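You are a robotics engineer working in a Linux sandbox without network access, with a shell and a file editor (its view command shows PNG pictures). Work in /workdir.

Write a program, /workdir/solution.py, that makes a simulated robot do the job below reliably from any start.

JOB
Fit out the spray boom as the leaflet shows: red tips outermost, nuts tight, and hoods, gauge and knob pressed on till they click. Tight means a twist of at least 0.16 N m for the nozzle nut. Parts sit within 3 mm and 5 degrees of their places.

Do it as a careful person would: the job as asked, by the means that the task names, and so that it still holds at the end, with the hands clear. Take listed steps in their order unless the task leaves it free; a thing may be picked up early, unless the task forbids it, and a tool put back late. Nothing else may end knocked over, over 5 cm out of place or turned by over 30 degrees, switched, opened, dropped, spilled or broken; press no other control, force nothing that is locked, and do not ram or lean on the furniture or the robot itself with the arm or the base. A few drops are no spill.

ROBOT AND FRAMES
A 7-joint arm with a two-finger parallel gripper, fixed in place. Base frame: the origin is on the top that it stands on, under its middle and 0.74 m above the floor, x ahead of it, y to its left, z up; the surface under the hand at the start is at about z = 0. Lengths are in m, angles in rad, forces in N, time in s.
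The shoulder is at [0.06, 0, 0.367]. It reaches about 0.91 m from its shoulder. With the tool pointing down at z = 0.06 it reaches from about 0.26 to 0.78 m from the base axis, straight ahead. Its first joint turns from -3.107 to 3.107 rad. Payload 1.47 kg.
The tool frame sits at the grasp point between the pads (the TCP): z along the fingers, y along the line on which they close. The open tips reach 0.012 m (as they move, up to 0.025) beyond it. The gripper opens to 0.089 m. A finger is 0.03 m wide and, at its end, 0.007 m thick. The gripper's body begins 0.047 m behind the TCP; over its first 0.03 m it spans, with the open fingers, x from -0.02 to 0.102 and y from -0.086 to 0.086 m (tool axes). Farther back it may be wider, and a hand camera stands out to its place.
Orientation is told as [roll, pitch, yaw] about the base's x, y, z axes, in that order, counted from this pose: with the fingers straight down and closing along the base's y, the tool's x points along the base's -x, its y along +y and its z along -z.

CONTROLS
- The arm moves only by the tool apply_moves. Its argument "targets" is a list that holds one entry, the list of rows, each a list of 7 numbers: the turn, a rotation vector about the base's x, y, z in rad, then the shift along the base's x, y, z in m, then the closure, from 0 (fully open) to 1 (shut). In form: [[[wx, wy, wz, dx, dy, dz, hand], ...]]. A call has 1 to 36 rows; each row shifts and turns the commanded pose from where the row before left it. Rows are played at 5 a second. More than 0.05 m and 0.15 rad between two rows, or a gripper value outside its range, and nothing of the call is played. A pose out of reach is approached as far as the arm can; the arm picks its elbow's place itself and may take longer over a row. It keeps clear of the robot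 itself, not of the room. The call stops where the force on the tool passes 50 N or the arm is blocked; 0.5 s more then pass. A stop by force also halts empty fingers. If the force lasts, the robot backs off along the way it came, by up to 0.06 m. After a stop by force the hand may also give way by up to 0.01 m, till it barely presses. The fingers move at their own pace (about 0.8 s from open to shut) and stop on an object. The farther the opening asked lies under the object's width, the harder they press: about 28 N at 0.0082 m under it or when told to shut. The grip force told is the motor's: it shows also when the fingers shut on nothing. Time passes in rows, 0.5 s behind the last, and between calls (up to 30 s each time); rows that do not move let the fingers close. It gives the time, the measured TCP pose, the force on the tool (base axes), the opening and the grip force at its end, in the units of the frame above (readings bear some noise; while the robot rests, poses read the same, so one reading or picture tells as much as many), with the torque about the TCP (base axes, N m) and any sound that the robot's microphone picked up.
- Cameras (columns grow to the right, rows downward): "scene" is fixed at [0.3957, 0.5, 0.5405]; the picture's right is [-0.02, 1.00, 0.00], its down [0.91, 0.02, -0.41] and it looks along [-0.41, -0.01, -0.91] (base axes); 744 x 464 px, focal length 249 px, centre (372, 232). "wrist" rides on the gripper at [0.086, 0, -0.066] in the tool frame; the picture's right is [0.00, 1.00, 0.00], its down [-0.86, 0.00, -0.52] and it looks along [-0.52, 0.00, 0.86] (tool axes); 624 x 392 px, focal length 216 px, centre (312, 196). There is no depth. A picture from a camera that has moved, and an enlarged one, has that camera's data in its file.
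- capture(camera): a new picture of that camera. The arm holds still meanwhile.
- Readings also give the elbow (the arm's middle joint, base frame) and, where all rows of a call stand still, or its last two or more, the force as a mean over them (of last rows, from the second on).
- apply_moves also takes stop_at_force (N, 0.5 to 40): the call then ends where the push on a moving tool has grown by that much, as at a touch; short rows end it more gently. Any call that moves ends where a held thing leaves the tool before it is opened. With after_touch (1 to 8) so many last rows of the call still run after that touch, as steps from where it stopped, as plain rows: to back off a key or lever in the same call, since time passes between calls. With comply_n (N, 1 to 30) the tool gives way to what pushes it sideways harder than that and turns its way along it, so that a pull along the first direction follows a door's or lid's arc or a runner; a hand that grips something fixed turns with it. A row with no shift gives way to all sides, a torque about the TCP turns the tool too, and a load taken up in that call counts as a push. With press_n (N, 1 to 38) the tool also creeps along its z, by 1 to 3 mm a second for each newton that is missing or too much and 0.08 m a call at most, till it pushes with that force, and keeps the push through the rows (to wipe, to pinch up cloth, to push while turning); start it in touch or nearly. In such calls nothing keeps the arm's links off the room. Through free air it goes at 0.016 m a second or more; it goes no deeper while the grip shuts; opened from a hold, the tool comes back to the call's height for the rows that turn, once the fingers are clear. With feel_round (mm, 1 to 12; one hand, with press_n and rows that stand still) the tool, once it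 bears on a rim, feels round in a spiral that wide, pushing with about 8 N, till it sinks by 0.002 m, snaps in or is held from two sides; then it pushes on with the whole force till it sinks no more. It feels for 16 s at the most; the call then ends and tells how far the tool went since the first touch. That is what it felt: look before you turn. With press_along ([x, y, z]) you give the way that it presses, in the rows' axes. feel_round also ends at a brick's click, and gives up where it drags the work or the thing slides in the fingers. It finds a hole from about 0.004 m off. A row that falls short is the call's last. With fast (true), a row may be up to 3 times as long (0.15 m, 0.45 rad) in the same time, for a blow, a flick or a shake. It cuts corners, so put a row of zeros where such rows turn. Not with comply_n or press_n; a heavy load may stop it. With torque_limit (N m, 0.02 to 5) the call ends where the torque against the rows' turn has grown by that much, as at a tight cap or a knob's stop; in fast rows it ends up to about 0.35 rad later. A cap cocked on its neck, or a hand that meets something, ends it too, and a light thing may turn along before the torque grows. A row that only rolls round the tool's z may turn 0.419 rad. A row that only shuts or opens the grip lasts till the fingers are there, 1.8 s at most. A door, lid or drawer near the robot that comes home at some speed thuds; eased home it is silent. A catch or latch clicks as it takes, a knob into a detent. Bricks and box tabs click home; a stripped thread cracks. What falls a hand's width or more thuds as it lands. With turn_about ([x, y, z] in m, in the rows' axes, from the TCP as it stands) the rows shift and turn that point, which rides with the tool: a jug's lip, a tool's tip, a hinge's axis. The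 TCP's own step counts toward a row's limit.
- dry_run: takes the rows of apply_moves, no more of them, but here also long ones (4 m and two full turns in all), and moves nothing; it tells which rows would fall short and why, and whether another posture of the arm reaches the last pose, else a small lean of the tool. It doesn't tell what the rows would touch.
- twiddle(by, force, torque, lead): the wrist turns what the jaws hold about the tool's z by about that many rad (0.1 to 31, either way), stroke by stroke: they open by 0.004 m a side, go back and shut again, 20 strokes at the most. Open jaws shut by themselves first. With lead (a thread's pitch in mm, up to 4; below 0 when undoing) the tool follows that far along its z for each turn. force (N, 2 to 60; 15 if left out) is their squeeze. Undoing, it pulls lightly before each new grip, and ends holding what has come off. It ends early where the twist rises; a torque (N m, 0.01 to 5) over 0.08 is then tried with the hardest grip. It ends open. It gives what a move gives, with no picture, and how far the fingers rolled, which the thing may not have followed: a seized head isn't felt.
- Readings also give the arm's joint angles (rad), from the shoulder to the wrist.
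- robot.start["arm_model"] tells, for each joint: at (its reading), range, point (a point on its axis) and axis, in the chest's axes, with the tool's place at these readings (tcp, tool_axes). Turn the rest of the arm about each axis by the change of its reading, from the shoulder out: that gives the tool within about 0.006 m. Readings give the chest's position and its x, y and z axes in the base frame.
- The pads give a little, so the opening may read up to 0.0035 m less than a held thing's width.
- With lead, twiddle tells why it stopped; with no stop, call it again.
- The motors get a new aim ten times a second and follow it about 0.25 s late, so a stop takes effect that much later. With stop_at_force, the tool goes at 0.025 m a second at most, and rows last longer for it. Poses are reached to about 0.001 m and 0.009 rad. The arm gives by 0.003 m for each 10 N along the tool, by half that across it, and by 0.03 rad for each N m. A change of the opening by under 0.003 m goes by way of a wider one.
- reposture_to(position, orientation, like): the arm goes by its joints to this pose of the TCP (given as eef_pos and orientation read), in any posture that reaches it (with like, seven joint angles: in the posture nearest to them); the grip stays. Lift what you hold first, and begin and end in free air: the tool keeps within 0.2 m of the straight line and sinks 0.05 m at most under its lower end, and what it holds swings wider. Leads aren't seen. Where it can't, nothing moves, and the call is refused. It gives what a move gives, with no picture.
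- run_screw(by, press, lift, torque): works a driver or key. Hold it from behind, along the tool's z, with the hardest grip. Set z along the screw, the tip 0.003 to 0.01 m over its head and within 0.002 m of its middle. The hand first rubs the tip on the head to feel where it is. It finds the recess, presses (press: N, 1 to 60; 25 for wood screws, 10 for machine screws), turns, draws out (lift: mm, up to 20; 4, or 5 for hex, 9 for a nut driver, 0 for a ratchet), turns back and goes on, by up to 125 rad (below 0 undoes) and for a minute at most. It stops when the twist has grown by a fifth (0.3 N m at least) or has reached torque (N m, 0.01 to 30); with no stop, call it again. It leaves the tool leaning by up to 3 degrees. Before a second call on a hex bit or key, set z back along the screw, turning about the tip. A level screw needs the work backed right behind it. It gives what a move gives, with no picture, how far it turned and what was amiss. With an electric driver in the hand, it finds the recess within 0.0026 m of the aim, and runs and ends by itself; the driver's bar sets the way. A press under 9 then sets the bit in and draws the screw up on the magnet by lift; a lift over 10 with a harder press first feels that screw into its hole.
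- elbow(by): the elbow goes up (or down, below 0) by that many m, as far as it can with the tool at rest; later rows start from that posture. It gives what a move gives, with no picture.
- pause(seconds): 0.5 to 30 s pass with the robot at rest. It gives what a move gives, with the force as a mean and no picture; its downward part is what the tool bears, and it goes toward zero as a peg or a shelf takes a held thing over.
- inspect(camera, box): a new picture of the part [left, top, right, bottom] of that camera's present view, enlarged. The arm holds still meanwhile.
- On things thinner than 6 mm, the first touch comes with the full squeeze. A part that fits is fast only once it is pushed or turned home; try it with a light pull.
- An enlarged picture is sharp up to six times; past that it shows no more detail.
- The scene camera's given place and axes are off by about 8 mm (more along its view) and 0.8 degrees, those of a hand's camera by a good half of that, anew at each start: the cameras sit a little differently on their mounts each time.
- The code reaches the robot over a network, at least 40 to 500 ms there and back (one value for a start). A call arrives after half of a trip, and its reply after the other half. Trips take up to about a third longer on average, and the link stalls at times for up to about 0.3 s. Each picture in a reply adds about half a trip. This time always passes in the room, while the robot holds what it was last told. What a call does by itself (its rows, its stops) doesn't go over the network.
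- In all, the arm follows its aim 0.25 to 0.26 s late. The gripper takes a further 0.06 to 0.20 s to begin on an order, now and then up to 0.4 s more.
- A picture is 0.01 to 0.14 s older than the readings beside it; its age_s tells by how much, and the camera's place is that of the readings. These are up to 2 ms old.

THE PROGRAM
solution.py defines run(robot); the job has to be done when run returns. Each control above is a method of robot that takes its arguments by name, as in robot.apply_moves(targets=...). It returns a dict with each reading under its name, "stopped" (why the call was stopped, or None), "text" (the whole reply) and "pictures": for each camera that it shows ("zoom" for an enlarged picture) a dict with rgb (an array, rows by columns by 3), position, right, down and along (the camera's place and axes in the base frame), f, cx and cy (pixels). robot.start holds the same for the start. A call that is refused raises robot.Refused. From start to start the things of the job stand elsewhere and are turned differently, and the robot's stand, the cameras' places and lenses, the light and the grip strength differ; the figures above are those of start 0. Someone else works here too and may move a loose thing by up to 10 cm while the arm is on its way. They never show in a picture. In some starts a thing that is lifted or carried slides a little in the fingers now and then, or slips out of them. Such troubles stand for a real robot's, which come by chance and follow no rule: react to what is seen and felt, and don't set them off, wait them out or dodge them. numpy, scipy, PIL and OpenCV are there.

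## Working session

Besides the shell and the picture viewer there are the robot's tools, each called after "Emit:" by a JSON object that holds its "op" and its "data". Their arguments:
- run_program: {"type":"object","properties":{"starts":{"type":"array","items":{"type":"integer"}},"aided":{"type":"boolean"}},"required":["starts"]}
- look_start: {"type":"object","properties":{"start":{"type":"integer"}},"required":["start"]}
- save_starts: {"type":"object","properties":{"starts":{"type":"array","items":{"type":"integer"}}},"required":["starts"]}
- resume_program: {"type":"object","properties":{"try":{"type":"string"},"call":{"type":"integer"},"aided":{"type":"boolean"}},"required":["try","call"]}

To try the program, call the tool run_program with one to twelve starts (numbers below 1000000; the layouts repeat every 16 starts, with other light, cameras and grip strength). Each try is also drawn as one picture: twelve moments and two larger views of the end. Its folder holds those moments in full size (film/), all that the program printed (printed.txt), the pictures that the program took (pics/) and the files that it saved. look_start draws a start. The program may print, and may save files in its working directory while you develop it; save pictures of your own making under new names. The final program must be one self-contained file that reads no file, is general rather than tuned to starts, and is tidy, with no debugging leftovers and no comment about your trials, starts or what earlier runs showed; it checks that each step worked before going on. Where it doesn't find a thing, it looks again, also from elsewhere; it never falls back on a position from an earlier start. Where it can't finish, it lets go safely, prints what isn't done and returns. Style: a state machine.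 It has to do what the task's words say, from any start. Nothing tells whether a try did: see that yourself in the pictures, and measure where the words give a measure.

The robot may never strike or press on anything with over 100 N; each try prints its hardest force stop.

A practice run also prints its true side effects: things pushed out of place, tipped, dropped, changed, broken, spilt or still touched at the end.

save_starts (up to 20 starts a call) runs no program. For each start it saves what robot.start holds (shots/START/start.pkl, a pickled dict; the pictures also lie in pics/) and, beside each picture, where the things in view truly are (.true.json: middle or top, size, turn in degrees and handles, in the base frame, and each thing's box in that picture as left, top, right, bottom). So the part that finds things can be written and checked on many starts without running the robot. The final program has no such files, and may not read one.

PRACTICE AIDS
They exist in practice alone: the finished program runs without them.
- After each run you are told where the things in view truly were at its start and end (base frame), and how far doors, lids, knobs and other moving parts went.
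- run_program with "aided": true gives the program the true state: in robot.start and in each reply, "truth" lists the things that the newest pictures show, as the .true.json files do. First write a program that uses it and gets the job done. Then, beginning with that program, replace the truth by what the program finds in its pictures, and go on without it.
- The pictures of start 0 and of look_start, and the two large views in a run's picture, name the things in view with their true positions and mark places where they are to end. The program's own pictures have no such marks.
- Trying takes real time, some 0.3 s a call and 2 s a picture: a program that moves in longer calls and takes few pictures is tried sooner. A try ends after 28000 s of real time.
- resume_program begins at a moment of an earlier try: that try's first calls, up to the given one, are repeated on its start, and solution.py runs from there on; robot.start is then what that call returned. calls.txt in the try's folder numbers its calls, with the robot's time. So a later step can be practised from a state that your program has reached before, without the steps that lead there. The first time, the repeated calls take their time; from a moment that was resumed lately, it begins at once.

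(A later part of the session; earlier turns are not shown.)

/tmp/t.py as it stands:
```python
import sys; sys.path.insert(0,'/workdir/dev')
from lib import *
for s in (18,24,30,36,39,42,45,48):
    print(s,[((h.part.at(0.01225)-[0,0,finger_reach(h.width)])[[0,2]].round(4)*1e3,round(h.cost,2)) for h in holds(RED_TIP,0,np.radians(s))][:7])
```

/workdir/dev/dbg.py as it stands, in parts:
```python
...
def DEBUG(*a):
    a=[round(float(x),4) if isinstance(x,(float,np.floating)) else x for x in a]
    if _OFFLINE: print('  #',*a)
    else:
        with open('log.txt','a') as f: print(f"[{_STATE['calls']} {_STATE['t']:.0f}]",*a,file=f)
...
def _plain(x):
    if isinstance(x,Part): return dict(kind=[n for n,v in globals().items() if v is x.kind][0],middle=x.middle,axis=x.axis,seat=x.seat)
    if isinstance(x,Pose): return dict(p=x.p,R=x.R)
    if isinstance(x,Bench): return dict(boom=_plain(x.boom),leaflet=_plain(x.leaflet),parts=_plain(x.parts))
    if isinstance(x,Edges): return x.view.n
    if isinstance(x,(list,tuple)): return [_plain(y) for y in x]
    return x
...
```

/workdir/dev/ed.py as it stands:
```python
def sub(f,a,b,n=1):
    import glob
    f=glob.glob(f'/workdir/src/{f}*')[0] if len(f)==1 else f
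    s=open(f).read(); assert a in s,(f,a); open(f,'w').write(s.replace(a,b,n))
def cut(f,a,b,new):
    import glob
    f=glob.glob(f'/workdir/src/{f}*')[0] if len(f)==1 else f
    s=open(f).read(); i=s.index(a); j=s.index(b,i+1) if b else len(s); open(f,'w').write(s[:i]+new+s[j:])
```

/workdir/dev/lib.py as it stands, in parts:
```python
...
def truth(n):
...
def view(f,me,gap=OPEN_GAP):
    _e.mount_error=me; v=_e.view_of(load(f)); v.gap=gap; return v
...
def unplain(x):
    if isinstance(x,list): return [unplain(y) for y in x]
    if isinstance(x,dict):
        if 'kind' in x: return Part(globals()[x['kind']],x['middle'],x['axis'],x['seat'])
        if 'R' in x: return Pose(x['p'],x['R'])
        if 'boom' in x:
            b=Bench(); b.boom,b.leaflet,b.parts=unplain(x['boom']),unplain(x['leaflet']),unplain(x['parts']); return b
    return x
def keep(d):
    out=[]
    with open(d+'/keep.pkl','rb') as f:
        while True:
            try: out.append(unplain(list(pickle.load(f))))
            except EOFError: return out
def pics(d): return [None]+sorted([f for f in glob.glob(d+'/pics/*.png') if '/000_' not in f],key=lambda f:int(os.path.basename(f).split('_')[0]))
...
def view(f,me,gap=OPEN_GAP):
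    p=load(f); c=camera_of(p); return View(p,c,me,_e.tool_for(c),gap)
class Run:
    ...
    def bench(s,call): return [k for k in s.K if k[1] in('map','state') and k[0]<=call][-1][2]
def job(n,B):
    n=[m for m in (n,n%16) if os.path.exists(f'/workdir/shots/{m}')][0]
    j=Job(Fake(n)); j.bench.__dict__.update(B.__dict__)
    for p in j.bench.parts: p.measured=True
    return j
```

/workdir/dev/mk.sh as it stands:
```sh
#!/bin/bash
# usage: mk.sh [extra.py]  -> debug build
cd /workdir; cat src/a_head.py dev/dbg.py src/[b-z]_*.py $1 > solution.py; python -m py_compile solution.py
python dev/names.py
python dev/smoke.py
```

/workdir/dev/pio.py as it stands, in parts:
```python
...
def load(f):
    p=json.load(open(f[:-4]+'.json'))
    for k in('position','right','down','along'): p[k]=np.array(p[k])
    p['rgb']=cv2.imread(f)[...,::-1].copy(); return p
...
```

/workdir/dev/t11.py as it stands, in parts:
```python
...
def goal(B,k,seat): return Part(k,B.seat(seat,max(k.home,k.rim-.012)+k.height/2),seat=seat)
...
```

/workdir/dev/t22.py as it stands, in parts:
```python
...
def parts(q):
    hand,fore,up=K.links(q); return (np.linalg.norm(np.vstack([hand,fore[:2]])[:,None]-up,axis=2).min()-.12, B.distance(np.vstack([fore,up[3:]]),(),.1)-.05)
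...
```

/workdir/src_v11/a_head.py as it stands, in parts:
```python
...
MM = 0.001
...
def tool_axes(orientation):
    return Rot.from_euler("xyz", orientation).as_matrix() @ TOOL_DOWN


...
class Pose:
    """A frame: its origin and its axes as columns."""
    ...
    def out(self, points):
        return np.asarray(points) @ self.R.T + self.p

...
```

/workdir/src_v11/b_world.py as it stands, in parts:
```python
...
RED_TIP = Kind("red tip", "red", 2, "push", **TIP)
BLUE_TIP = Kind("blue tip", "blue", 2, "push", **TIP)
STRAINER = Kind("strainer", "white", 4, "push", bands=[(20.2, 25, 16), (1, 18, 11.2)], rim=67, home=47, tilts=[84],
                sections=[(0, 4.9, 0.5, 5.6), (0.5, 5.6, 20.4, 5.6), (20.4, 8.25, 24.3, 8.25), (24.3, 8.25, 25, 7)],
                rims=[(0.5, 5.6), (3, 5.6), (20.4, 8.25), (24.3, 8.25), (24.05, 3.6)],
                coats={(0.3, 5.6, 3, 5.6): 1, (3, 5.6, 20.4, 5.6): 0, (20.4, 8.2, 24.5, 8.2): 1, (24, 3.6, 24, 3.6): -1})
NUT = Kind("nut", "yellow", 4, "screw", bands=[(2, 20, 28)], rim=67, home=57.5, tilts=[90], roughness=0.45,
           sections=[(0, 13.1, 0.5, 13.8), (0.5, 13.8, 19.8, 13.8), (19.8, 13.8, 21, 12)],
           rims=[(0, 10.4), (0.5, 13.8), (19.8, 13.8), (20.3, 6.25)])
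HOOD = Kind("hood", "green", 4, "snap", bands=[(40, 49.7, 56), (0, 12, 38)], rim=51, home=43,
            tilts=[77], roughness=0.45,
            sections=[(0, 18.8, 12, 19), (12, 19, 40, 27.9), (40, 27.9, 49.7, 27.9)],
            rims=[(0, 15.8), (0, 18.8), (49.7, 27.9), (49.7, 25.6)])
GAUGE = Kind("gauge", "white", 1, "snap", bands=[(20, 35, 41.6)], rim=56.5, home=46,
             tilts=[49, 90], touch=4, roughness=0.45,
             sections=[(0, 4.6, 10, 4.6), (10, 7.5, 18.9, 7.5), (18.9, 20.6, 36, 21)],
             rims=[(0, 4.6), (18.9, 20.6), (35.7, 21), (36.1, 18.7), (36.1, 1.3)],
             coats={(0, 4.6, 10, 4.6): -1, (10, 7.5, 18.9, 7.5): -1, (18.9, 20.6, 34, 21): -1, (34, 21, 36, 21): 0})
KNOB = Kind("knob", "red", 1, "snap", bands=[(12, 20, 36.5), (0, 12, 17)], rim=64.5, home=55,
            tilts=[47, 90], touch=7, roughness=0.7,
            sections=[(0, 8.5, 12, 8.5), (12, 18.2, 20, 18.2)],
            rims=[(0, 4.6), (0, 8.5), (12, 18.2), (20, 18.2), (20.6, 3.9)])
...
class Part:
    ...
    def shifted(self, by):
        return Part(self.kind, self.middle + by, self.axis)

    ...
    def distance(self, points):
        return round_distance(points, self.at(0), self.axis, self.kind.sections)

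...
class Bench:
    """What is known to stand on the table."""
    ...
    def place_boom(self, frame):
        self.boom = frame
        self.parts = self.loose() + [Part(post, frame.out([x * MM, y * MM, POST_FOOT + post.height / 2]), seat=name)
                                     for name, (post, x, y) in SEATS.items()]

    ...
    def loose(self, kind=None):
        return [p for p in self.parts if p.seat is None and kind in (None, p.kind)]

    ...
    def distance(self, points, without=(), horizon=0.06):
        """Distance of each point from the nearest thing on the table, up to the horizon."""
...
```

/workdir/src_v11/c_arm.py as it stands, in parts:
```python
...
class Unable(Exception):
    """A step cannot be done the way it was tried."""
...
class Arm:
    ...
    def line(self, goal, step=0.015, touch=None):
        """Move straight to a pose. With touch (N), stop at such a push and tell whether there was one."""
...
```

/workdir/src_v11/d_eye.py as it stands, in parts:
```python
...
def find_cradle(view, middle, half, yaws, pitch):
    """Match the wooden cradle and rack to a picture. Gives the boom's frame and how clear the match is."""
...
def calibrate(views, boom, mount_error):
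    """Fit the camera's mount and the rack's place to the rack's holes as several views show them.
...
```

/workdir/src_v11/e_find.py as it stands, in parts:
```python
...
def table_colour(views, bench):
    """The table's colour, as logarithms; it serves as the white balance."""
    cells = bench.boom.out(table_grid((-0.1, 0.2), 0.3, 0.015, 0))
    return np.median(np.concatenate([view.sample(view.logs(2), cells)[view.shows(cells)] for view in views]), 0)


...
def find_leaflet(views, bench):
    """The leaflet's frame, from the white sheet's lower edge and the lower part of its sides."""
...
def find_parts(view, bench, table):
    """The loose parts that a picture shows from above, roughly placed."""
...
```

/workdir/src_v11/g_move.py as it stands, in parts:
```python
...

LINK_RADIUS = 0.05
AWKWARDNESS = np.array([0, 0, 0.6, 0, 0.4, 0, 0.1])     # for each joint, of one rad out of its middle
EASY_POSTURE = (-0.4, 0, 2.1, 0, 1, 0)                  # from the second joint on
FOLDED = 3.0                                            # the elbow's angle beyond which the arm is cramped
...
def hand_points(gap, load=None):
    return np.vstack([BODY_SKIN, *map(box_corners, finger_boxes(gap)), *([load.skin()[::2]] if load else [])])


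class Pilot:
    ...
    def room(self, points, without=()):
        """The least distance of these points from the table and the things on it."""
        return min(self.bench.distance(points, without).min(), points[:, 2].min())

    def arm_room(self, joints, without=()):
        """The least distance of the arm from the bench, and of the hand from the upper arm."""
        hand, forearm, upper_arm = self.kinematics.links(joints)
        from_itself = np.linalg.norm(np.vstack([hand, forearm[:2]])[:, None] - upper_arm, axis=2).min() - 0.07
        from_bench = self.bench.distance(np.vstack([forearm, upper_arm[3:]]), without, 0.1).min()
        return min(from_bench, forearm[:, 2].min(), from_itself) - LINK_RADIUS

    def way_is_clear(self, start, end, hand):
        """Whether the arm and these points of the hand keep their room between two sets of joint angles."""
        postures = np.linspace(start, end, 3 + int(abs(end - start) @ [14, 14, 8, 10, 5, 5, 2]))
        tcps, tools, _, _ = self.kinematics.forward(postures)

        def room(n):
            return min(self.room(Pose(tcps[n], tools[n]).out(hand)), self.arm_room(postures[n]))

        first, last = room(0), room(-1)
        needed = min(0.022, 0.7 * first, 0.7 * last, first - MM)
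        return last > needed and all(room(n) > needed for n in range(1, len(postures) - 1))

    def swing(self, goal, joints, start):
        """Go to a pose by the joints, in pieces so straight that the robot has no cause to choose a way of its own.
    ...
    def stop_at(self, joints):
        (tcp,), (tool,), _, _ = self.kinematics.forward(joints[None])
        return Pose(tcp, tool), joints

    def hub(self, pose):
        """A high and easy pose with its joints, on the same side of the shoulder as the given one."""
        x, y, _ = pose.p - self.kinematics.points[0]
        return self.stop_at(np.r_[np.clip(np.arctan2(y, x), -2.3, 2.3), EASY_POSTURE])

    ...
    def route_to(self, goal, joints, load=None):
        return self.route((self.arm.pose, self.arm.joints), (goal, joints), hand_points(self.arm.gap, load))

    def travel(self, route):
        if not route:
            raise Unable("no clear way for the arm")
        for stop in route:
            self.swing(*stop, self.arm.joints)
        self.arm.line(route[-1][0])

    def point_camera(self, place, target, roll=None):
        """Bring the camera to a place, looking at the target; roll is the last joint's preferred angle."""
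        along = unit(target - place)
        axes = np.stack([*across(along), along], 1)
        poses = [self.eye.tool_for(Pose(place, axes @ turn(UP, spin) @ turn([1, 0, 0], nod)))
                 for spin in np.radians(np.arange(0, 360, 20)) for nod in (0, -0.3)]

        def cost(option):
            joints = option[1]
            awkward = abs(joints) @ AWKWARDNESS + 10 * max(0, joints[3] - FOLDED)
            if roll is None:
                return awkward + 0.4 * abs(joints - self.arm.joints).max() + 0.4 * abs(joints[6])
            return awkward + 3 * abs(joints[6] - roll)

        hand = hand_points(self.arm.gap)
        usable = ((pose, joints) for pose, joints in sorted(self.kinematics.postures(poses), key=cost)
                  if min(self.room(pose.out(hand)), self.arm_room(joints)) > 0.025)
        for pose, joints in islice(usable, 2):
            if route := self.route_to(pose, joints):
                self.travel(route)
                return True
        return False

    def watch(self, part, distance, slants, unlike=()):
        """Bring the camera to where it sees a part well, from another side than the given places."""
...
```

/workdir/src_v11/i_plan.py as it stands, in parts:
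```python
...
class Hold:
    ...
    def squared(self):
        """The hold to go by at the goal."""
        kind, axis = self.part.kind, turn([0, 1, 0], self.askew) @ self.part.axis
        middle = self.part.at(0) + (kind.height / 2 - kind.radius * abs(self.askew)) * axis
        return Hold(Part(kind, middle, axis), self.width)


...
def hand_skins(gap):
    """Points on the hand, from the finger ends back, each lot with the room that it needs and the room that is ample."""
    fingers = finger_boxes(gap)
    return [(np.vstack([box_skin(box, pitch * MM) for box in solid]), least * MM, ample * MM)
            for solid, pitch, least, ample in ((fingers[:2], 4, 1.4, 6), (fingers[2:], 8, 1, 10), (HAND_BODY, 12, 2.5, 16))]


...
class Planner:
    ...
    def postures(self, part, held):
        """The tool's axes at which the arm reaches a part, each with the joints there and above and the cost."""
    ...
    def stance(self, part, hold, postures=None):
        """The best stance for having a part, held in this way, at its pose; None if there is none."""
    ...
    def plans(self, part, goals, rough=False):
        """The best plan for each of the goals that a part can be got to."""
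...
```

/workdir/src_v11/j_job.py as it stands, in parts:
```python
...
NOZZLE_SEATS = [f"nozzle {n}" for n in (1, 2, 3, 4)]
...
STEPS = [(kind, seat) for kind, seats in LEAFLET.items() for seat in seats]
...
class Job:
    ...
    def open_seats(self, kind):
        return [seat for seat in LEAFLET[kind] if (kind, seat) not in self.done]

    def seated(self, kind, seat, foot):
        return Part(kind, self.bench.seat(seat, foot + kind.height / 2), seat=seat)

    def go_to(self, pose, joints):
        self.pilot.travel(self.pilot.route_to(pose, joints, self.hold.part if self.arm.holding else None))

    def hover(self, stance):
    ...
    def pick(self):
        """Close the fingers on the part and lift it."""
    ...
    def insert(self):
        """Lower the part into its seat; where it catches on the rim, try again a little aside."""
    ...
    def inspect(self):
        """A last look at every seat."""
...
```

View /workdir/v/a.png

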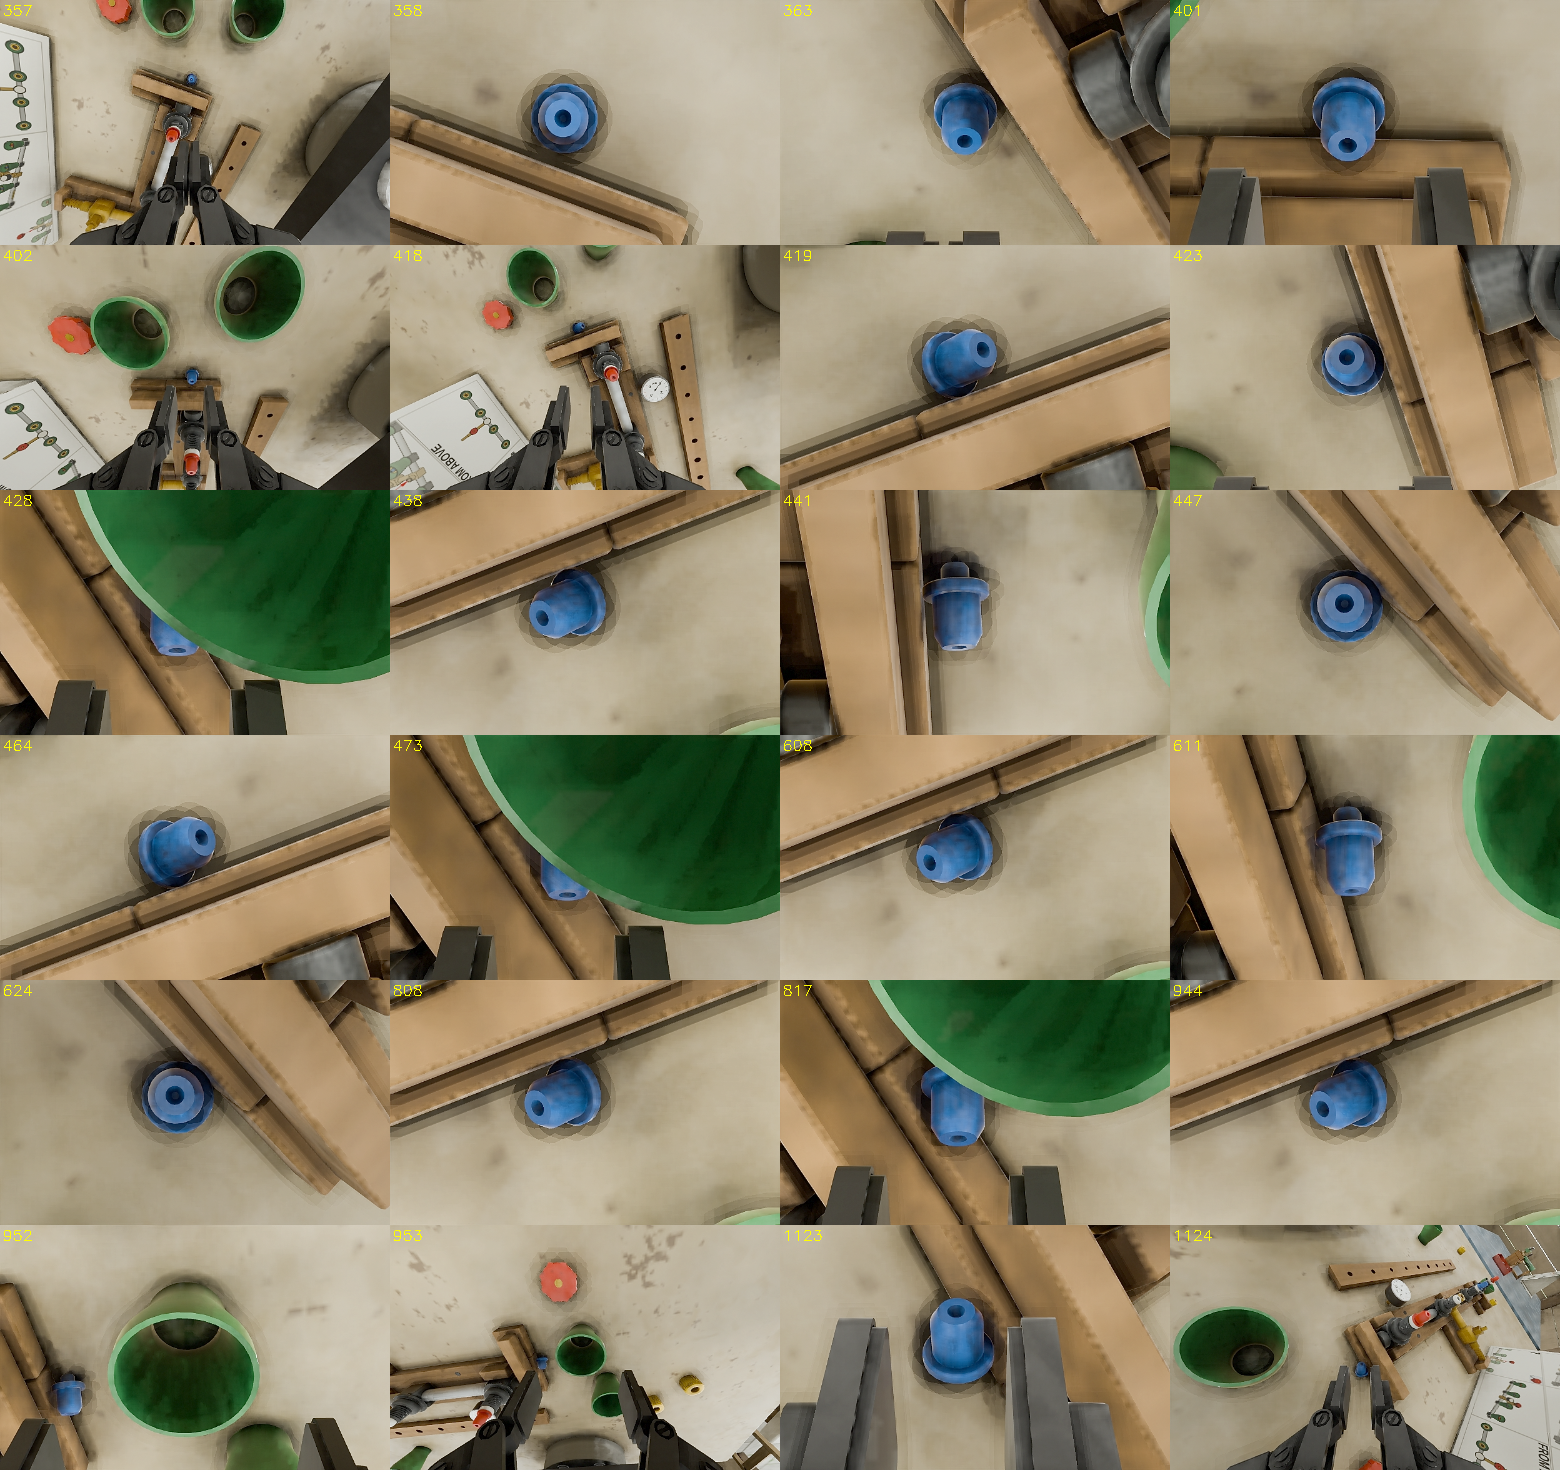

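Emit:
{"op": "resume_program", "data": {"try": "056_start3072", "call": 492}}

```text
start 3072: the program ran to its end; ended at 701 s after 2 calls; force stops 0; side effects: none; picture: runs/061_start3072/film.png
truly, at the start (base frame, m): gauze strainer middle [0.435, 0.566, 0.013], turned -162.0 degrees; red spray tip middle [0.09, 0.33, 0.01], turned 85.0 degrees; gauze strainer middle [0.188, 0.745, 0.013], turned 49.0 degrees; blue spray tip middle [0.278, 0.463, 0.01], turned 63.0 degrees; gauze strainer middle [0.277, 0.352, 0.013], turned -41.0 degrees; gauze strainer middle [0.156, 0.345, 0.013], turned -23.0 degrees; red spray tip middle [0.275, 0.221, 0.01], turned 106.0 degrees; nozzle nut middle [0.407, 0.682, 0.011], turned -34.0 degrees; drift hood middle [0.337, 0.58, 0.025], turned 124.0 degrees; nozzle nut middle [0.154, 0.701, 0.011], turned -168.0 degrees; drift hood middle [0.113, 0.426, 0.025], turned 133.0 degrees; nozzle nut middle [0.266, -0.221, 0.011], turned 39.0 degrees; drift hood middle [0.378, -0.055, 0.025], turned -90.0 degrees; nozzle nut middle [0.224, -0.165, 0.011], turned -176.0 degrees; drift hood middle [0.289, -0.083, 0.025], turned -106.0 degrees; pressure gauge middle [0.273, 0.132, 0.018], turned -2.0 degrees
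truly, at the end (base frame, m): gauze strainer middle [0.33, 0.07, 0.06], turned 156.0 degrees; red spray tip middle [0.331, 0.491, 0.077], turned 63.0 degrees; blue spray tip middle [0.33, 0.35, 0.077], turned 121.0 degrees; blue spray tip middle [0.348, -0.013, 0.007], turned 157.0 degrees; gauze strainer middle [0.33, 0.21, 0.06], turned -68.0 degrees; red spray tip middle [0.33, 0.069, 0.077], turned 109.0 degrees; nozzle nut middle [0.407, 0.682, 0.011], turned -34.0 degrees; drift hood middle [0.337, 0.58, 0.025], turned 124.0 degrees; nozzle nut middle [0.154, 0.701, 0.011], turned -168.0 degrees; drift hood middle [0.113, 0.426, 0.025], turned 133.0 degrees; nozzle nut middle [0.266, -0.221, 0.011], turned 39.0 degrees; drift hood middle [0.378, -0.055, 0.025], turned -90.0 degrees; drift hood middle [0.289, -0.083, 0.025], turned -106.0 degrees; pressure gauge middle [0.273, 0.132, 0.018], turned -2.0 degrees; tap knob middle [0.451, -0.045, 0.01], turned 104.0 degrees; boom pipe middle [0.393, 0.28, 0.041], turned -90.0 degrees
{'stopped': None, 'eef_pos': [0.2846, 0.1676, 0.1054], 'orientation': [-0.098, -0.012, 1.028], 'force': [-0.1, 1.1, 0.4], 'wrist_torque': [-0.01, 0.01, 0.0], 'finger_gap': 0.0182, 'joint angles': [-0.319, 0.724, 1.312, 2.609, 1.834, -0.827, 1.054], 'elbow': [0.2677, -0.0158, 0.5749]}
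```

Emit:
{"op": "resume_program", "data": {"try": "056_start3072", "call": 491}}

```text
start 3072: the program ran to its end; ended at 700 s after 2 calls; force stops 0; side effects: none; picture: runs/062_start3072/film.png
truly, at the start (base frame, m): gauze strainer middle [0.435, 0.566, 0.013], turned -162.0 degrees; red spray tip middle [0.09, 0.33, 0.01], turned 85.0 degrees; gauze strainer middle [0.188, 0.745, 0.013], turned 49.0 degrees; blue spray tip middle [0.278, 0.463, 0.01], turned 63.0 degrees; gauze strainer middle [0.277, 0.352, 0.013], turned -41.0 degrees; gauze strainer middle [0.156, 0.345, 0.013], turned -23.0 degrees; red spray tip middle [0.275, 0.221, 0.01], turned 106.0 degrees; nozzle nut middle [0.407, 0.682, 0.011], turned -34.0 degrees; drift hood middle [0.337, 0.58, 0.025], turned 124.0 degrees; nozzle nut middle [0.154, 0.701, 0.011], turned -168.0 degrees; drift hood middle [0.113, 0.426, 0.025], turned 133.0 degrees; nozzle nut middle [0.266, -0.221, 0.011], turned 39.0 degrees; drift hood middle [0.378, -0.055, 0.025], turned -90.0 degrees; nozzle nut middle [0.224, -0.165, 0.011], turned -176.0 degrees; drift hood middle [0.289, -0.083, 0.025], turned -106.0 degrees; pressure gauge middle [0.273, 0.132, 0.018], turned -2.0 degrees
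truly, at the end (base frame, m): gauze strainer middle [0.33, 0.07, 0.06], turned 156.0 degrees; red spray tip middle [0.331, 0.491, 0.077], turned 63.0 degrees; blue spray tip middle [0.33, 0.35, 0.077], turned 121.0 degrees; blue spray tip middle [0.348, -0.013, 0.007], turned 157.0 degrees; gauze strainer middle [0.33, 0.21, 0.06], turned -68.0 degrees; red spray tip middle [0.33, 0.069, 0.077], turned 109.0 degrees; nozzle nut middle [0.407, 0.682, 0.011], turned -34.0 degrees; drift hood middle [0.337, 0.58, 0.025], turned 124.0 degrees; nozzle nut middle [0.154, 0.701, 0.011], turned -168.0 degrees; drift hood middle [0.113, 0.426, 0.025], turned 133.0 degrees; nozzle nut middle [0.266, -0.221, 0.011], turned 39.0 degrees; drift hood middle [0.378, -0.055, 0.025], turned -90.0 degrees; nozzle nut middle [0.224, -0.165, 0.011], turned -176.0 degrees; drift hood middle [0.289, -0.083, 0.025], turned -106.0 degrees; pressure gauge middle [0.273, 0.132, 0.018], turned -2.0 degrees; tap knob middle [0.451, -0.045, 0.01], turned 104.0 degrees
{'stopped': None, 'eef_pos': [0.19, 0.0819, 0.2289], 'orientation': [0.32, 0.342, 1.183], 'force': [-0.2, 1.0, 0.4], 'wrist_torque': [-0.01, 0.01, 0.0], 'finger_gap': 0.0182, 'joint angles': [-0.791, 1.044, 1.744, 2.559, 2.47, -1.368, 0.483], 'elbow': [0.2697, -0.1398, 0.5189]}
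```

```bash
cd /workdir && export OMP_NUM_THREADS=1 OPENBLAS_NUM_THREADS=1; cat > dev/t71.py <<'E'
from lib import *
import lib
lib.DEBUG=lambda *a:None
d='runs/056_start3072'
P=pics(d)[1:]
calls=[l.split() for l in open(d+'/calls.txt') if 'capture' in l or 'inspect' in l]
F={int(c[0]):f for f,c in zip(P,calls)}
n=[i for i,f in enumerate(P) if 'zoom' in f][0]
V=[view(f,np.zeros(6)) for f in P[:n]]
frame,c=find_cradle(V[0],(0.33,0.28),0.07,np.radians(0+np.arange(-6,7)),0.003)
me,frame,ag=calibrate(V[:5],frame,np.zeros(6)); me,frame,ag=calibrate(V,frame,me)
B=Bench(); B.place_boom(frame); T=table_colour(V[:5],B); B.leaflet=find_leaflet(V[5:7],B)
for p in truth(3072):
    if p.kind in (NUT,HOOD,GAUGE,KNOB): B.parts.append(p)
j=job(3072,B)
for s in NOZZLE_SEATS: B.parts.append(j.seated(STRAINER,s,STRAINER.home))
for s,k in zip(NOZZLE_SEATS,(RED_TIP,None,BLUE_TIP,RED_TIP)):
    if k: B.parts.append(j.seated(k,s,k.home))
pickle.dump((_p:=lib._plain(B),me,T),open('dev/b3072.pkl','wb'))
print(frame.p,frame.yaw)
K=j.pilot.kinematics; pil=j.pilot
q490=np.array([-0.661, 1.091, 1.555, 2.576, 2.353, -1.272, 0.524])
q491=np.array([-0.791, 1.044, 1.744, 2.559, 2.47, -1.368, 0.483]); q492=np.array([-0.319, 0.724, 1.312, 2.609, 1.834, -0.827, 1.054])
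h=hand_points(.018)
for k in (2,4): print(k,pil.way_is_clear(q491,q491+k*(q492-q491),h), q491+k*(q492-q491), pil.stop_at(q491+k*(q492-q491))[0].p)
for k in np.arange(0,4.01,.25):
    po,q=pil.stop_at(q491+k*(q492-q491)); print(k,po.p,round(pil.room(po.out(h)),4),round(pil.arm_room(q),4))
print(view(F[489],me).tool.p, view(F[483],me).tool.p, view(F[501],me).tool.p)
E
python dev/t71.py
```

```text
[0.3293 0.28   0.    ] -0.0006262660772965244
2 False [ 0.153  0.404  0.88   2.659  1.198 -0.286  1.625] [0.3077 0.2847 0.0904]
4 False [ 1.097 -0.236  0.016  2.759 -0.074  0.796  2.767] [0.1909 0.243  0.1739]
0.0 [0.19   0.0813 0.229 ] 0.0509 0.0202
0.25 [0.2123 0.1005 0.1876] 0.0508 0.039
0.5 [0.237  0.1201 0.1526] 0.06 0.05
0.75 [0.2621 0.1421 0.1252] 0.06 0.05
1.0 [0.2848 0.1677 0.1056] 0.0369 0.05
1.25 [0.3023 0.1966 0.0935] 0.0005 0.05
1.5 [0.3125 0.2273 0.0878] -0.0029 0.05
1.75 [0.3143 0.2576 0.0872] 0.0108 0.05
2.0 [0.3077 0.2847 0.0904] 0.0065 0.05
2.25 [0.2939 0.3063 0.0962] 0.0206 0.05
2.5 [0.275  0.3204 0.1039] 0.0303 0.05
2.75 [0.2537 0.3258 0.1129] 0.0517 0.05
3.0 [0.2327 0.3225 0.1229] 0.06 0.05
3.25 [0.2143 0.3111 0.1339] 0.06 0.05
3.5 [0.2005 0.2928 0.1461] 0.06 0.05
3.75 [0.1925 0.2695 0.1594] 0.06 0.05
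4.0 [0.1909 0.243  0.1739] 0.06 0.05
[0.1895 0.0819 0.1297] [ 0.25   -0.1745  0.1462] [0.2048 0.1927 0.2151]
```

```bash
cd /workdir && awk '$1>446 && $1<458' runs/056_start3072/calls.txt | awk '{printf "%s:%s@%s ", $1, substr($4,1,1),$2}'; cat > dev/x_show.py <<'E'

def run(robot):
    s=robot.start
    print({k:v for k,v in s.items() if k in('eef_pos','orientation','joint angles','force','wrist_torque','stopped','finger_gap','elbow')})
    r=robot.inspect(camera='wrist',box=[232,160,392,260])
    t=r.get('truth') or []
    if isinstance(t,dict): t=t['things']
    print([(x['centre'],x['tilt']) for x in t if 'blue' in x['name']])
    r=robot.pause(seconds=1); print(r['force'],r['wrist_torque'])
E
dev/mk.sh dev/x_show.py 2>/dev/null >/dev/null; export OMP_NUM_THREADS=1 OPENBLAS_NUM_THREADS=1; python - <<'E'
import sys; sys.path.insert(0,'dev')
from lib import *
D=[]
for d in sorted(glob.glob('runs/051_*')):
    D+=[abs(k[2]-k[3]).max() for k in keep(d) if k[1]=='swing']
print(len(D),np.percentile(D,[50,90,99,99.5,99.9,100]))
E
grep -c refused runs/051_*/log.txt | tr '\n' ' '
```

```text
447:i@628.9 448:c@629.2 449:a@632.0 450:a@633.2 451:a@634.2 452:a@635.5 453:a@637.2 454:r@638.6 455:r@640.3 456:r@642.0 457:a@642.8 2269 [0.0225 0.0784 0.301  0.3893 0.816  2.0934]
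runs/051_start3044/log.txt:0 runs/051_start3045/log.txt:0 runs/051_start3046/log.txt:0 runs/051_start3047/log.txt:0 runs/051_start3048/log.txt:0 runs/051_start3049/log.txt:1 runs/051_start3050/log.txt:0 runs/051_start3051/log.txt:0 runs/051_start3052/log.txt:0 runs/051_start3053/log.txt:0 runs/051_start3054/log.txt:0 runs/051_start3055/log.txt:0 
```

Emit:
{"op": "resume_program", "data": {"try": "056_start3072", "call": 450, "aided": true}}

```text
start 3072: the program ran to its end; ended at 634 s after 2 calls; force stops 0; side effects: boom hood is still touched; picture: runs/063_start3072/film.png
truly, at the start (base frame, m): gauze strainer middle [0.435, 0.566, 0.013], turned -162.0 degrees; red spray tip middle [0.09, 0.33, 0.01], turned 85.0 degrees; gauze strainer middle [0.188, 0.745, 0.013], turned 49.0 degrees; blue spray tip middle [0.278, 0.463, 0.01], turned 63.0 degrees; gauze strainer middle [0.277, 0.352, 0.013], turned -41.0 degrees; gauze strainer middle [0.156, 0.345, 0.013], turned -23.0 degrees; red spray tip middle [0.275, 0.221, 0.01], turned 106.0 degrees; nozzle nut middle [0.407, 0.682, 0.011], turned -34.0 degrees; drift hood middle [0.337, 0.58, 0.025], turned 124.0 degrees; nozzle nut middle [0.154, 0.701, 0.011], turned -168.0 degrees; drift hood middle [0.113, 0.426, 0.025], turned 133.0 degrees; nozzle nut middle [0.266, -0.221, 0.011], turned 39.0 degrees; drift hood middle [0.378, -0.055, 0.025], turned -90.0 degrees; nozzle nut middle [0.224, -0.165, 0.011], turned -176.0 degrees; drift hood middle [0.289, -0.083, 0.025], turned -106.0 degrees; pressure gauge middle [0.273, 0.132, 0.018], turned -2.0 degrees
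truly, at the end (base frame, m): gauze strainer middle [0.33, 0.07, 0.06], turned 156.0 degrees; red spray tip middle [0.331, 0.491, 0.077], turned 63.0 degrees; blue spray tip middle [0.33, 0.35, 0.077], turned 121.0 degrees; blue spray tip middle [0.348, -0.013, 0.007], turned 157.0 degrees; gauze strainer middle [0.33, 0.21, 0.06], turned -68.0 degrees; red spray tip middle [0.33, 0.069, 0.077], turned 109.0 degrees; nozzle nut middle [0.407, 0.682, 0.011], turned -34.0 degrees; drift hood middle [0.337, 0.58, 0.025], turned 124.0 degrees; nozzle nut middle [0.154, 0.701, 0.011], turned -168.0 degrees; drift hood middle [0.113, 0.426, 0.025], turned 133.0 degrees; drift hood middle [0.378, -0.055, 0.025], turned -90.0 degrees; nozzle nut middle [0.224, -0.165, 0.011], turned -176.0 degrees; drift hood middle [0.289, -0.083, 0.025], turned -106.0 degrees; pressure gauge middle [0.273, 0.132, 0.018], turned -2.0 degrees; tap knob middle [0.451, -0.045, 0.01], turned 104.0 degrees; boom pipe middle [0.393, 0.28, 0.041], turned -90.0 degrees
{'stopped': "stopped in row 2: the force on the tool changed by as much as was asked; the commanded pose now lies on the row's line, as far along as the tool got", 'eef_pos': [0.3451, -0.0131, 0.0455], 'orientation': [0.534, -0.004, -0.653], 'force': [-0.2, 1.2, 0.9], 'wrist_torque': [-0.04, 0.03, -0.01], 'finger_gap': 0.0178, 'joint angles': [-0.272, 0.305, 0.047, 2.751, 1.866, 0.49, 1.717], 'elbow': [0.1917, -0.0348, 0.6279]}
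[([0.33, 0.35, 0.077], 0), ([0.348, -0.013, 0.007], 104)]
[0.1, 0.5, 0.2] [0.0, 0.02, -0.01]
```

```bash
cd /workdir && export OMP_NUM_THREADS=1 OPENBLAS_NUM_THREADS=1; cat > dev/t72.py <<'E'
from lib import *
import lib
lib.DEBUG=lambda *a:None
b,me,T=pickle.load(open('dev/b3072.pkl','rb')); B=unplain(b)
po=Pose(np.array([0.3451, -0.0131, 0.0455]),tool_axes([0.534, -0.004, -0.653]))
print(po.R)
for p in B.parts:
    if np.linalg.norm(p.middle-po.p)<.15:
        for skin,l,a in hand_skins(0.018):
            d=p.distance(po.out(skin)); 
            if d.min()<.02: print(getattr(p.kind,'name','post'),p.middle,round(d.min()*1000,1),skin[d.argmin()]*1000)
for skin,l,a in hand_skins(0.018):
    d=B.distance(po.out(skin),B.parts); print(round(d.min()*1000,1),skin[d.argmin()]*1000)
d='runs/056_start3072'
P=pics(d)[1:]
calls=[l.split() for l in open(d+'/calls.txt') if 'capture' in l or 'inspect' in l]
F={int(c[0]):f for f,c in zip(P,calls)}
for n in (402,418,429,437,448,625,818):
    print(n,[(s.middle.round(3),round(s.tilt,1)) for s in find_parts(view(F[n],me,.02),B,T) if s.kind is HOOD and s.middle[1]<.1])
E
python dev/t72.py; cat src/e_find.py | sed -n 60,122p
```

```text
[[-0.7943  0.5214  0.312 ]
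 [ 0.6076  0.6849  0.4022]
 [-0.004   0.509  -0.8608]]
hood [ 0.378 -0.055  0.025] 12.0 [-15.5 -12.5  10. ]
hood [ 0.378 -0.055  0.025] 4.8 [-19. -11. -12.]
hood [ 0.289 -0.083  0.025] -2.8 [  7. -56. -35.]
hood [ 0.289 -0.083  0.025] 9.6 [ 11. -52. -47.]
7.7 [15.5 16.  25. ]
9.8 [16. 22. 10.]
59.0 [ 22.      17.3333 -47.    ]
402 [(array([ 0.387, -0.054,  0.025]), np.float64(0.0))]
418 [(array([ 0.382, -0.065,  0.025]), np.float64(0.0))]
429 [(array([ 0.377, -0.05 ,  0.025]), np.float64(0.0))]
437 [(array([ 0.381, -0.061,  0.025]), np.float64(0.0))]
448 []
625 []
818 [(array([ 0.275, -0.087,  0.025]), np.float64(0.0)), (array([ 0.379, -0.05 ,  0.025]), np.float64(0.0))]
    rise = (view.camera.p - part.at(0)) @ part.axis
    picture = np.zeros(view.rgb.shape[:2], np.float32)
    for rings, tone in sorted(coats, key=lambda coat: -abs(coat[0][:, 0].mean() - rise)):
        pixels = view.pixels(ring_points(part.at(0), part.axis, rings, 32).reshape(-1, 3)).clip(-2000, 2000)
        cv2.fillConvexPoly(picture, cv2.convexHull((16 * pixels).astype(np.int32)), tone, shift=4)
    return picture


def silhouette(view, part):
    """The pixels that a part covers."""
    return paint(view, part, [(rings, 1) for rings in part.kind.rings.reshape(-1, 2, 2)]) > 0


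def find_parts(view, bench, table):
    """The loose parts that a picture shows from above, roughly placed."""
    def on_open_table(mask):
        points = view.at_height(np.argwhere(mask)[:, ::-1], 0.002)
        hidden = view.behind_hand(points, 2 * MM) | bench.hides(view.camera.p, points, bench.loose(), 5 * MM, wood=False)
        mask[mask] = bench.on_table(points) & ~hidden
        return mask

    def stands_out(blob):
        around = on_open_table(cv2.dilate(blob, np.ones((15, 15))) > cv2.dilate(blob, np.ones((7, 7))))
        blue = view.rgb[..., 2]
        return around.any() and np.percentile(blue[blob > 0], 80) > 1.15 * np.percentile(blue[around], 93)

    found = []
    for colour, kinds in SHOWING.items():
        mask = colour_mask(view, colour, table) & (colour != "white" or bright_spots(view))
        mask = on_open_table(mask).astype(np.uint8)
        mask = cv2.morphologyEx(mask, cv2.MORPH_CLOSE, np.ones((3, 3)))
        for contour in cv2.findContours(mask, cv2.RETR_EXTERNAL, cv2.CHAIN_APPROX_SIMPLE)[0]:
            if cv2.contourArea(contour) > 6:
                blob = cv2.drawContours(np.zeros_like(mask), [contour], 0, 1, cv2.FILLED)
                if colour != "white" or stands_out(blob):
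                    found += parts_in_blob(view, np.argwhere(blob)[:, ::-1], kinds)
    return [part for part in found if not any(is_spot_on(part, other, view.camera.p) for other in found)]


def is_spot_on(part, other, eye):
    """Whether a seeming part is only a glint on another, or a patch within a larger one."""
    offset = other.middle - part.middle
    glint = part.kind is STRAINER and np.linalg.norm(offset) < other.kind.span + 2 * MM
    within = np.linalg.norm(np.cross(offset, unit(part.middle - eye))) < 0.8 * other.kind.radius
    return other.kind is not STRAINER and (glint or (within and part.kind.span < other.kind.span))


def parts_in_blob(view, pixels, kinds):
    """Tell from a patch of colour how many parts it is, and whether the small or the large kind."""
    ray = view.at_height(pixels.mean(0), 0.02) - view.camera.p
    area = len(pixels) * (ray @ view.camera.R[:, 2]) ** 3 / np.linalg.norm(ray) / view.f ** 2
    kind = kinds[-1] if area > 480 * MM ** 2 else kinds[0]
    height = kind.height * (0.95 if kind.colour == "white" else 0.55)

    def part_at(pixels):
        return Part(kind, view.at_height(pixels.mean(0), height) + (kind.height / 2 - height) * UP)

    share = len(pixels) / max(silhouette(view, part_at(pixels)).sum(), 1)
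    cut_off = pixels.min() == 0 or (pixels == view.size - 1).any()
    if unit(ray)[2] > -0.62 or cut_off or not (0.1 if kind is STRAINER else 0.25) < share < 3.5:
        return []
    longest = np.linalg.eigh(np.cov(pixels.T))[1][:, 1]
    return [part_at(piece) for piece in np.array_split(pixels[np.argsort(pixels @ longest)], max(1, int(share + 0.35)))]
```

```bash
cd /workdir && grep -h "OTHER POSTURE" runs/04[6-9]_*/log.txt runs/05[01]_*/log.txt | cut -c1-150 | head -20; grep -h refused runs/04[6-9]_*/log.txt runs/05[01]_*/log.txt | cut -c1-330 | head -5; grep -l "job(" dev/t*.py | tr '\n' ' '; cat dev/ed.py
```

```text
[11 18] OTHER POSTURE [ 0.64 -0.02  0.74  2.52  1.15  0.38 -0.05] [ 1.18 -0.01  0.22  2.53  1.14  0.36 -0.04]
[625 1325] OTHER POSTURE [ 1.29 -0.01 -0.01  2.9  -0.5  -0.31  0.23] [ 0.66 -0.01  0.62  2.9  -0.52 -0.31  0.26]
[12 20] OTHER POSTURE [-0.67  0.01  1.2   2.53  1.19  0.29  0.01] [ 0.37  0.    0.17  2.53  1.21  0.3  -0.  ]
[13 23] OTHER POSTURE [-1.59 -0.01  2.39  2.64  2.38 -0.36 -0.63] [ 0.51 -0.    0.3   2.65  2.37 -0.35 -0.62]
[384 572] OTHER POSTURE [-0.35 -0.01  0.86  2.33  1.73 -0.97 -0.01] [ 0.27 -0.01  0.24  2.33  1.72 -0.97  0.  ]
[385 574] OTHER POSTURE [-0.47  0.    1.21  2.1   2.31 -1.49 -0.01] [ 0.39 -0.    0.35  2.11  2.31 -1.48 -0.01]
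[12 21] OTHER POSTURE [-0.1  -0.01  1.5   2.46  1.22  0.29  0.02] [ 0.6  -0.    0.79  2.46  1.22  0.29  0.02]
[12 18] OTHER POSTURE [ 0.59 -0.01  0.82  2.51  1.15  0.37 -0.03] [ 1.14 -0.01  0.26  2.52  1.14  0.37 -0.02]
[357 569] refused [ 0.445 -0.002 -1.143  2.889 -2.211 -0.356  2.314] [-0.3644  0.1967 -0.5714  2.61   -1.1049  0.0819  1.1588] it found no way there; nothing moved
dev/t23.py dev/t24.py dev/t25.py dev/t27.py dev/t32.py dev/t38.py dev/t39.py dev/t40.py dev/t41.py dev/t42.py dev/t47.py dev/t48.py dev/t49.py dev/t52.py dev/t56.py dev/t61.py dev/t62.py dev/t71.py def sub(f,a,b,n=1):
    import glob
    f=glob.glob(f'/workdir/src/{f}*')[0] if len(f)==1 else f
    s=open(f).read(); assert a in s,(f,a); open(f,'w').write(s.replace(a,b,n))
def cut(f,a,b,new):
    import glob
    f=glob.glob(f'/workdir/src/{f}*')[0] if len(f)==1 else f
    s=open(f).read(); i=s.index(a); j=s.index(b,i+1) if b else len(s); open(f,'w').write(s[:i]+new+s[j:])grep: runs/04[6-9]_*/log.txt: No such file or directory
grep: runs/04[6-9]_*/log.txt: No such file or directory
```

```bash
cd /workdir && export OMP_NUM_THREADS=1 OPENBLAS_NUM_THREADS=1; python - <<'E'
import sys; sys.path.insert(0,'dev')
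from ed import *
sub('g','''        def room(n):
            return min(self.room(Pose(tcps[n], tools[n]).out(hand)), self.arm_room(postures[n]))

        first, last = room(0), room(-1)
        needed = min(0.022, 0.7 * first, 0.7 * last, first - MM)
        return last > needed and all(room(n) > needed for n in range(1, len(postures) - 1))
''','''        def rooms(n):
            return np.array([self.room(Pose(tcps[n], tools[n]).out(hand)), self.arm_room(postures[n])])

        first, last = rooms(0), rooms(-1)
        needed = np.min([0.7 * first, 0.7 * last, first - MM], 0).clip(max=0.022)
        return all(last > needed) and all(all(rooms(n) > needed) for n in range(1, len(postures) - 1))
''')
cut('g','    def travel(self, route):','    def point_camera','''    def travel(self, route, load=None):
        """Follow a route. The arm may get to a stop in another posture than was planned, so each leg is checked anew."""
        for _ in range(MOST_LEGS):
            if not route:
                break
            self.swing(*route[0], self.arm.joints)
            if len(route) == 1:
                self.arm.line(route[0][0])
                return
            clear = self.way_is_clear(self.arm.joints, route[1][1], hand_points(self.arm.gap, load), 0.7)
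            DEBUG("leg", clear)
            route = route[1:] if clear else self.route_to(*route[-1], load)
        raise Unable("no clear way for the arm")

''')
sub('g','''    def way_is_clear(self, start, end, hand):
        """Whether the arm and these points of the hand keep their room between two sets of joint angles."""''',
'''    def way_is_clear(self, start, end, hand, share=1.0):
        """Whether the arm and these points of the hand keep this share of their room between two sets of joint angles."""''')
sub('g','needed = np.min(','needed = share * np.min(')
sub('g','LINK_RADIUS = 0.05\n','LINK_RADIUS = 0.05\nMOST_LEGS = 12\n')
sub('j','''        self.pilot.travel(self.pilot.route_to(pose, joints, self.hold.part if self.arm.holding else None))
''','''        load = self.hold.part if self.arm.holding else None
        self.pilot.travel(self.pilot.route_to(pose, joints, load), load)
''')
E
grep -n "travel(" src/*.py; for t in 61 62 56; do echo == $t; head -c 900 dev/t$t.py; done; ls -d runs/0[345]*/keep.pkl | cut -c6-8 | uniq -c | tr '\n' ' '
```

```text
src/g_move.py:110:    def travel(self, route, load=None):
src/g_move.py:143:                self.travel(route)
src/j_job.py:60:        self.pilot.travel(self.pilot.route_to(pose, joints, load), load)
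== 61
from lib import *
import lib
lib.DEBUG=lambda *a:None
np.set_printoptions(precision=3,suppress=True,linewidth=150)
r=Run('runs/036_start3017'); j=job(3017,r.B); P=j.pilot
j.bench.parts=[p for p in j.bench.parts if np.linalg.norm(p.middle-[.15,-.067,.01])>.01]
q0=np.array([-0.709,0.274,0.661,2.834,2.466,-0.368,-2.759]); q1=np.array([-0.3945,-0.26,0.,2.9495,-0.0005,0.6614,-0.0014])
s,e=P.stop_at(q0),P.stop_at(q1)
hand=hand_points(0.012)
stops=[s,e,*P.above(*s),*P.above(*e)]
for n,(p,q) in enumerate(stops):
    print(n,p.p,p.R[:,2],q,''.join('x' if P.way_is_clear(q,o[1],hand) else '.' for o in stops), round(P.room(p.out(hand)),3), round(P.arm_room(q),3))
a=np.array([-0.918,0.,0.911,2.885,2.311,-0.668,-2.571])
for name,(u,v) in {'0-2':(q0,stops[2][1]),'2-1':(a,q1),'2-hub':(a,stops[4][1])}.items():
    print(name)
    for q in np.linspace(u,v,9):
        p,_=P.stop_at(q); print(p.p,p.R[:,2],r== 62
from lib import *
import lib
lib.DEBUG=lambda *a:None
np.set_printoptions(precision=3,suppress=True,linewidth=150)
for d,n,tip,q0,q1 in (('036_start3017',3017,[.15,-.067,.01],[-0.709,0.274,0.661,2.834,2.466,-0.368,-2.759],[-0.3945,-0.26,0.,2.9495,-0.0005,0.6614,-0.0014]),
   ('033_start2035',2035,[.152,-.092,.01],[-0.934,0.321,0.73,2.801,2.36,-0.414,-2.744],[-0.4697,-0.0952,-0.,2.7897,0.0004,0.6565,0.0014])):
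    r=Run('runs/'+d); j=job(n,r.B); P=j.pilot
    j.bench.parts=[p for p in j.bench.parts if np.linalg.norm(p.middle-tip)>.01]
    s,e=P.stop_at(np.array(q0)),P.stop_at(np.array(q1))
    hand=hand_points(0.012,Part(RED_TIP,np.array([-.01,0,.025]),-UP))
    stops=[s,e,*P.above(*s),*P.above(*e)]
    for n,(p,q) in enumerate(stops[:6]):
        print(n,p.p,q,''.join('x' if P.way_is_clear(q,o[1],hand) else '.' for o in stops), round(P.room(p.out(hand)),3), round(P.arm_room(q),3))
    pr== 56
from lib import *
import lib,io,contextlib
lib.DEBUG=lambda *a:None
new=Kinematics.within_limits
def old(self,q):
    margin = np.array([0.4, 0.1, 0.1, 0.06, 0.1, 0.1, 0.15])
    stretched, elbow_at_mast = q[:, 3] < 0.62, (q[:, 0] < -0.9) & (q[:, 1] < -0.57)
    return ((q > self.low + margin) & (q < self.high - margin)).all(1) & ~stretched & ~elbow_at_mast
for d in sorted(glob.glob('runs/03[01]_*'))[int(sys.argv[1]):16:2]:
    r=Run(d); n=int(d.split('start')[1]); res=[]
    for i,p in enumerate(r.B.parts):
        if p.seat or np.hypot(p.middle[0]-.06,p.middle[1])>.28: continue
        o=[]
        for f in (old,new):
            Kinematics.within_limits=f
            j=job(n,r.B); cams=[]
            def travel(route): j.arm.pose,j.arm.joints=route[-1]
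            j.pilot.travel=travel
            for sl in ((0,.3,.55,.8),(.6,.8,.4)):
                if j.pilot.watch(p,.21,sl,cams): c     12 030      12 031       1 032      12 033       6 034       1 036       2 038       1 042       1 044       1 045       1 046       2 050      12 051       1 054       4 055 
```

```bash
cd /workdir && export OMP_NUM_THREADS=1 OPENBLAS_NUM_THREADS=1; cat > dev/t73.py <<'E'
# dry job: routes and plans over all layouts, with the least true room along the legs
import sys,glob
SRC=sys.argv[1]
exec(open('/workdir/dev/lib.py').read().replace('/workdir/src/',f'/workdir/{SRC}/'))
DEBUG=lambda *a:None
seen=set()
for d in sorted(glob.glob('runs/051_*')+glob.glob('runs/033_*')+glob.glob('runs/03[01]_*'),reverse=True):
    n=int(d.split('start')[1])
    if n%16 in seen: continue
    seen.add(n%16); r=Run(d); j=job(n,r.B); P=j.pilot; A=j.arm; t0=time.time()
    A.pose,A.joints=P.hub(A.pose); legs=[0]; bad=[]; tight=[]; load=[None]
    def swing(goal,joints,start):
        h=hand_points(A.gap,load[0]); qs=np.linspace(start,joints,25); R=[P.room(P.stop_at(q)[0].out(h)) for q in qs]
        if min(R)<.6*min(R[0],R[-1],.03): tight.append((round(R[0]*1e3),round(min(R)*1e3),round(R[-1]*1e3)))
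        A.pose,A.joints=goal,joints; legs[0]+=1
    P.swing=swing; A.line=lambda *a,**k:None
    for kind,_ in STEPS:
        part=j.bench.loose(kind)[0]; j.kind=kind; cams=[]
        for sl in ((0,.3,.55,.8),(.6,.8,.4)):
            if P.watch(part,.21,sl,cams): cams.append(A.pose.out(j.eye.mount.p))
            else: bad.append('watch '+kind.name)
        seats=sorted((j.seated(kind,s,max(kind.home,kind.rim-.012)) for s in j.open_seats(kind)),key=lambda g:np.linalg.norm(g.middle-part.middle))
        plan=next(j.planner.plans(part,seats),None); seat=plan.goal.seat if plan else seats[0].seat
        if plan:
            A.gap=plan.pick.opening
            try:
                P.travel(P.route_to(plan.pick.pose.shifted(sum(plan.pick.way)),plan.pick.joints))
                j.bench.parts.remove(part); A.gap=plan.hold.width; load[0]=plan.hold.part
                s=j.planner.stance(plan.goal,plan.hold.squared())
                P.travel(P.route_to(s.pose.shifted(sum(s.way)),s.joints,plan.hold.part))
            except Unable as e: bad.append(f'{kind.name} {e}')
        else: bad.append('noplan '+kind.name)
        load[0]=None
        if part in j.bench.parts: j.bench.parts.remove(part)
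        j.bench.parts.append(j.seated(kind,seat,kind.home)); j.done.add((kind,seat))
    print(n%16,legs[0],round(time.time()-t0),bad,tight,flush=True)
E
(timeout 570 python dev/t73.py src_v11 > /tmp/o1 2>&1 & timeout 570 python dev/t73.py src > /tmp/o2 2>&1; wait); cat /tmp/o1; echo; cat /tmp/o2
```

```text
15 89 30 [] []
14 88 24 [] []
13 87 74 [] []
12 85 54 ['knob no clear way for the arm'] []
11 84 12 [] []
10 84 42 [] []
9 82 92 [] []
8 82 34 [] []
7 84 26 [] []
6 87 19 [] []
5 84 52 [] []
4 82 14 [] []
2 82 21 [] []

15 89 31 [] []
14 88 24 [] []
13 87 75 [] []
12 85 54 ['knob no clear way for the arm'] []
11 84 13 [] []
10 84 43 [] []
9 82 93 [] []
8 82 34 [] []
7 84 26 [] []
6 87 20 [] []
5 84 54 [] []
4 82 14 [] []
2 82 21 [] []
```

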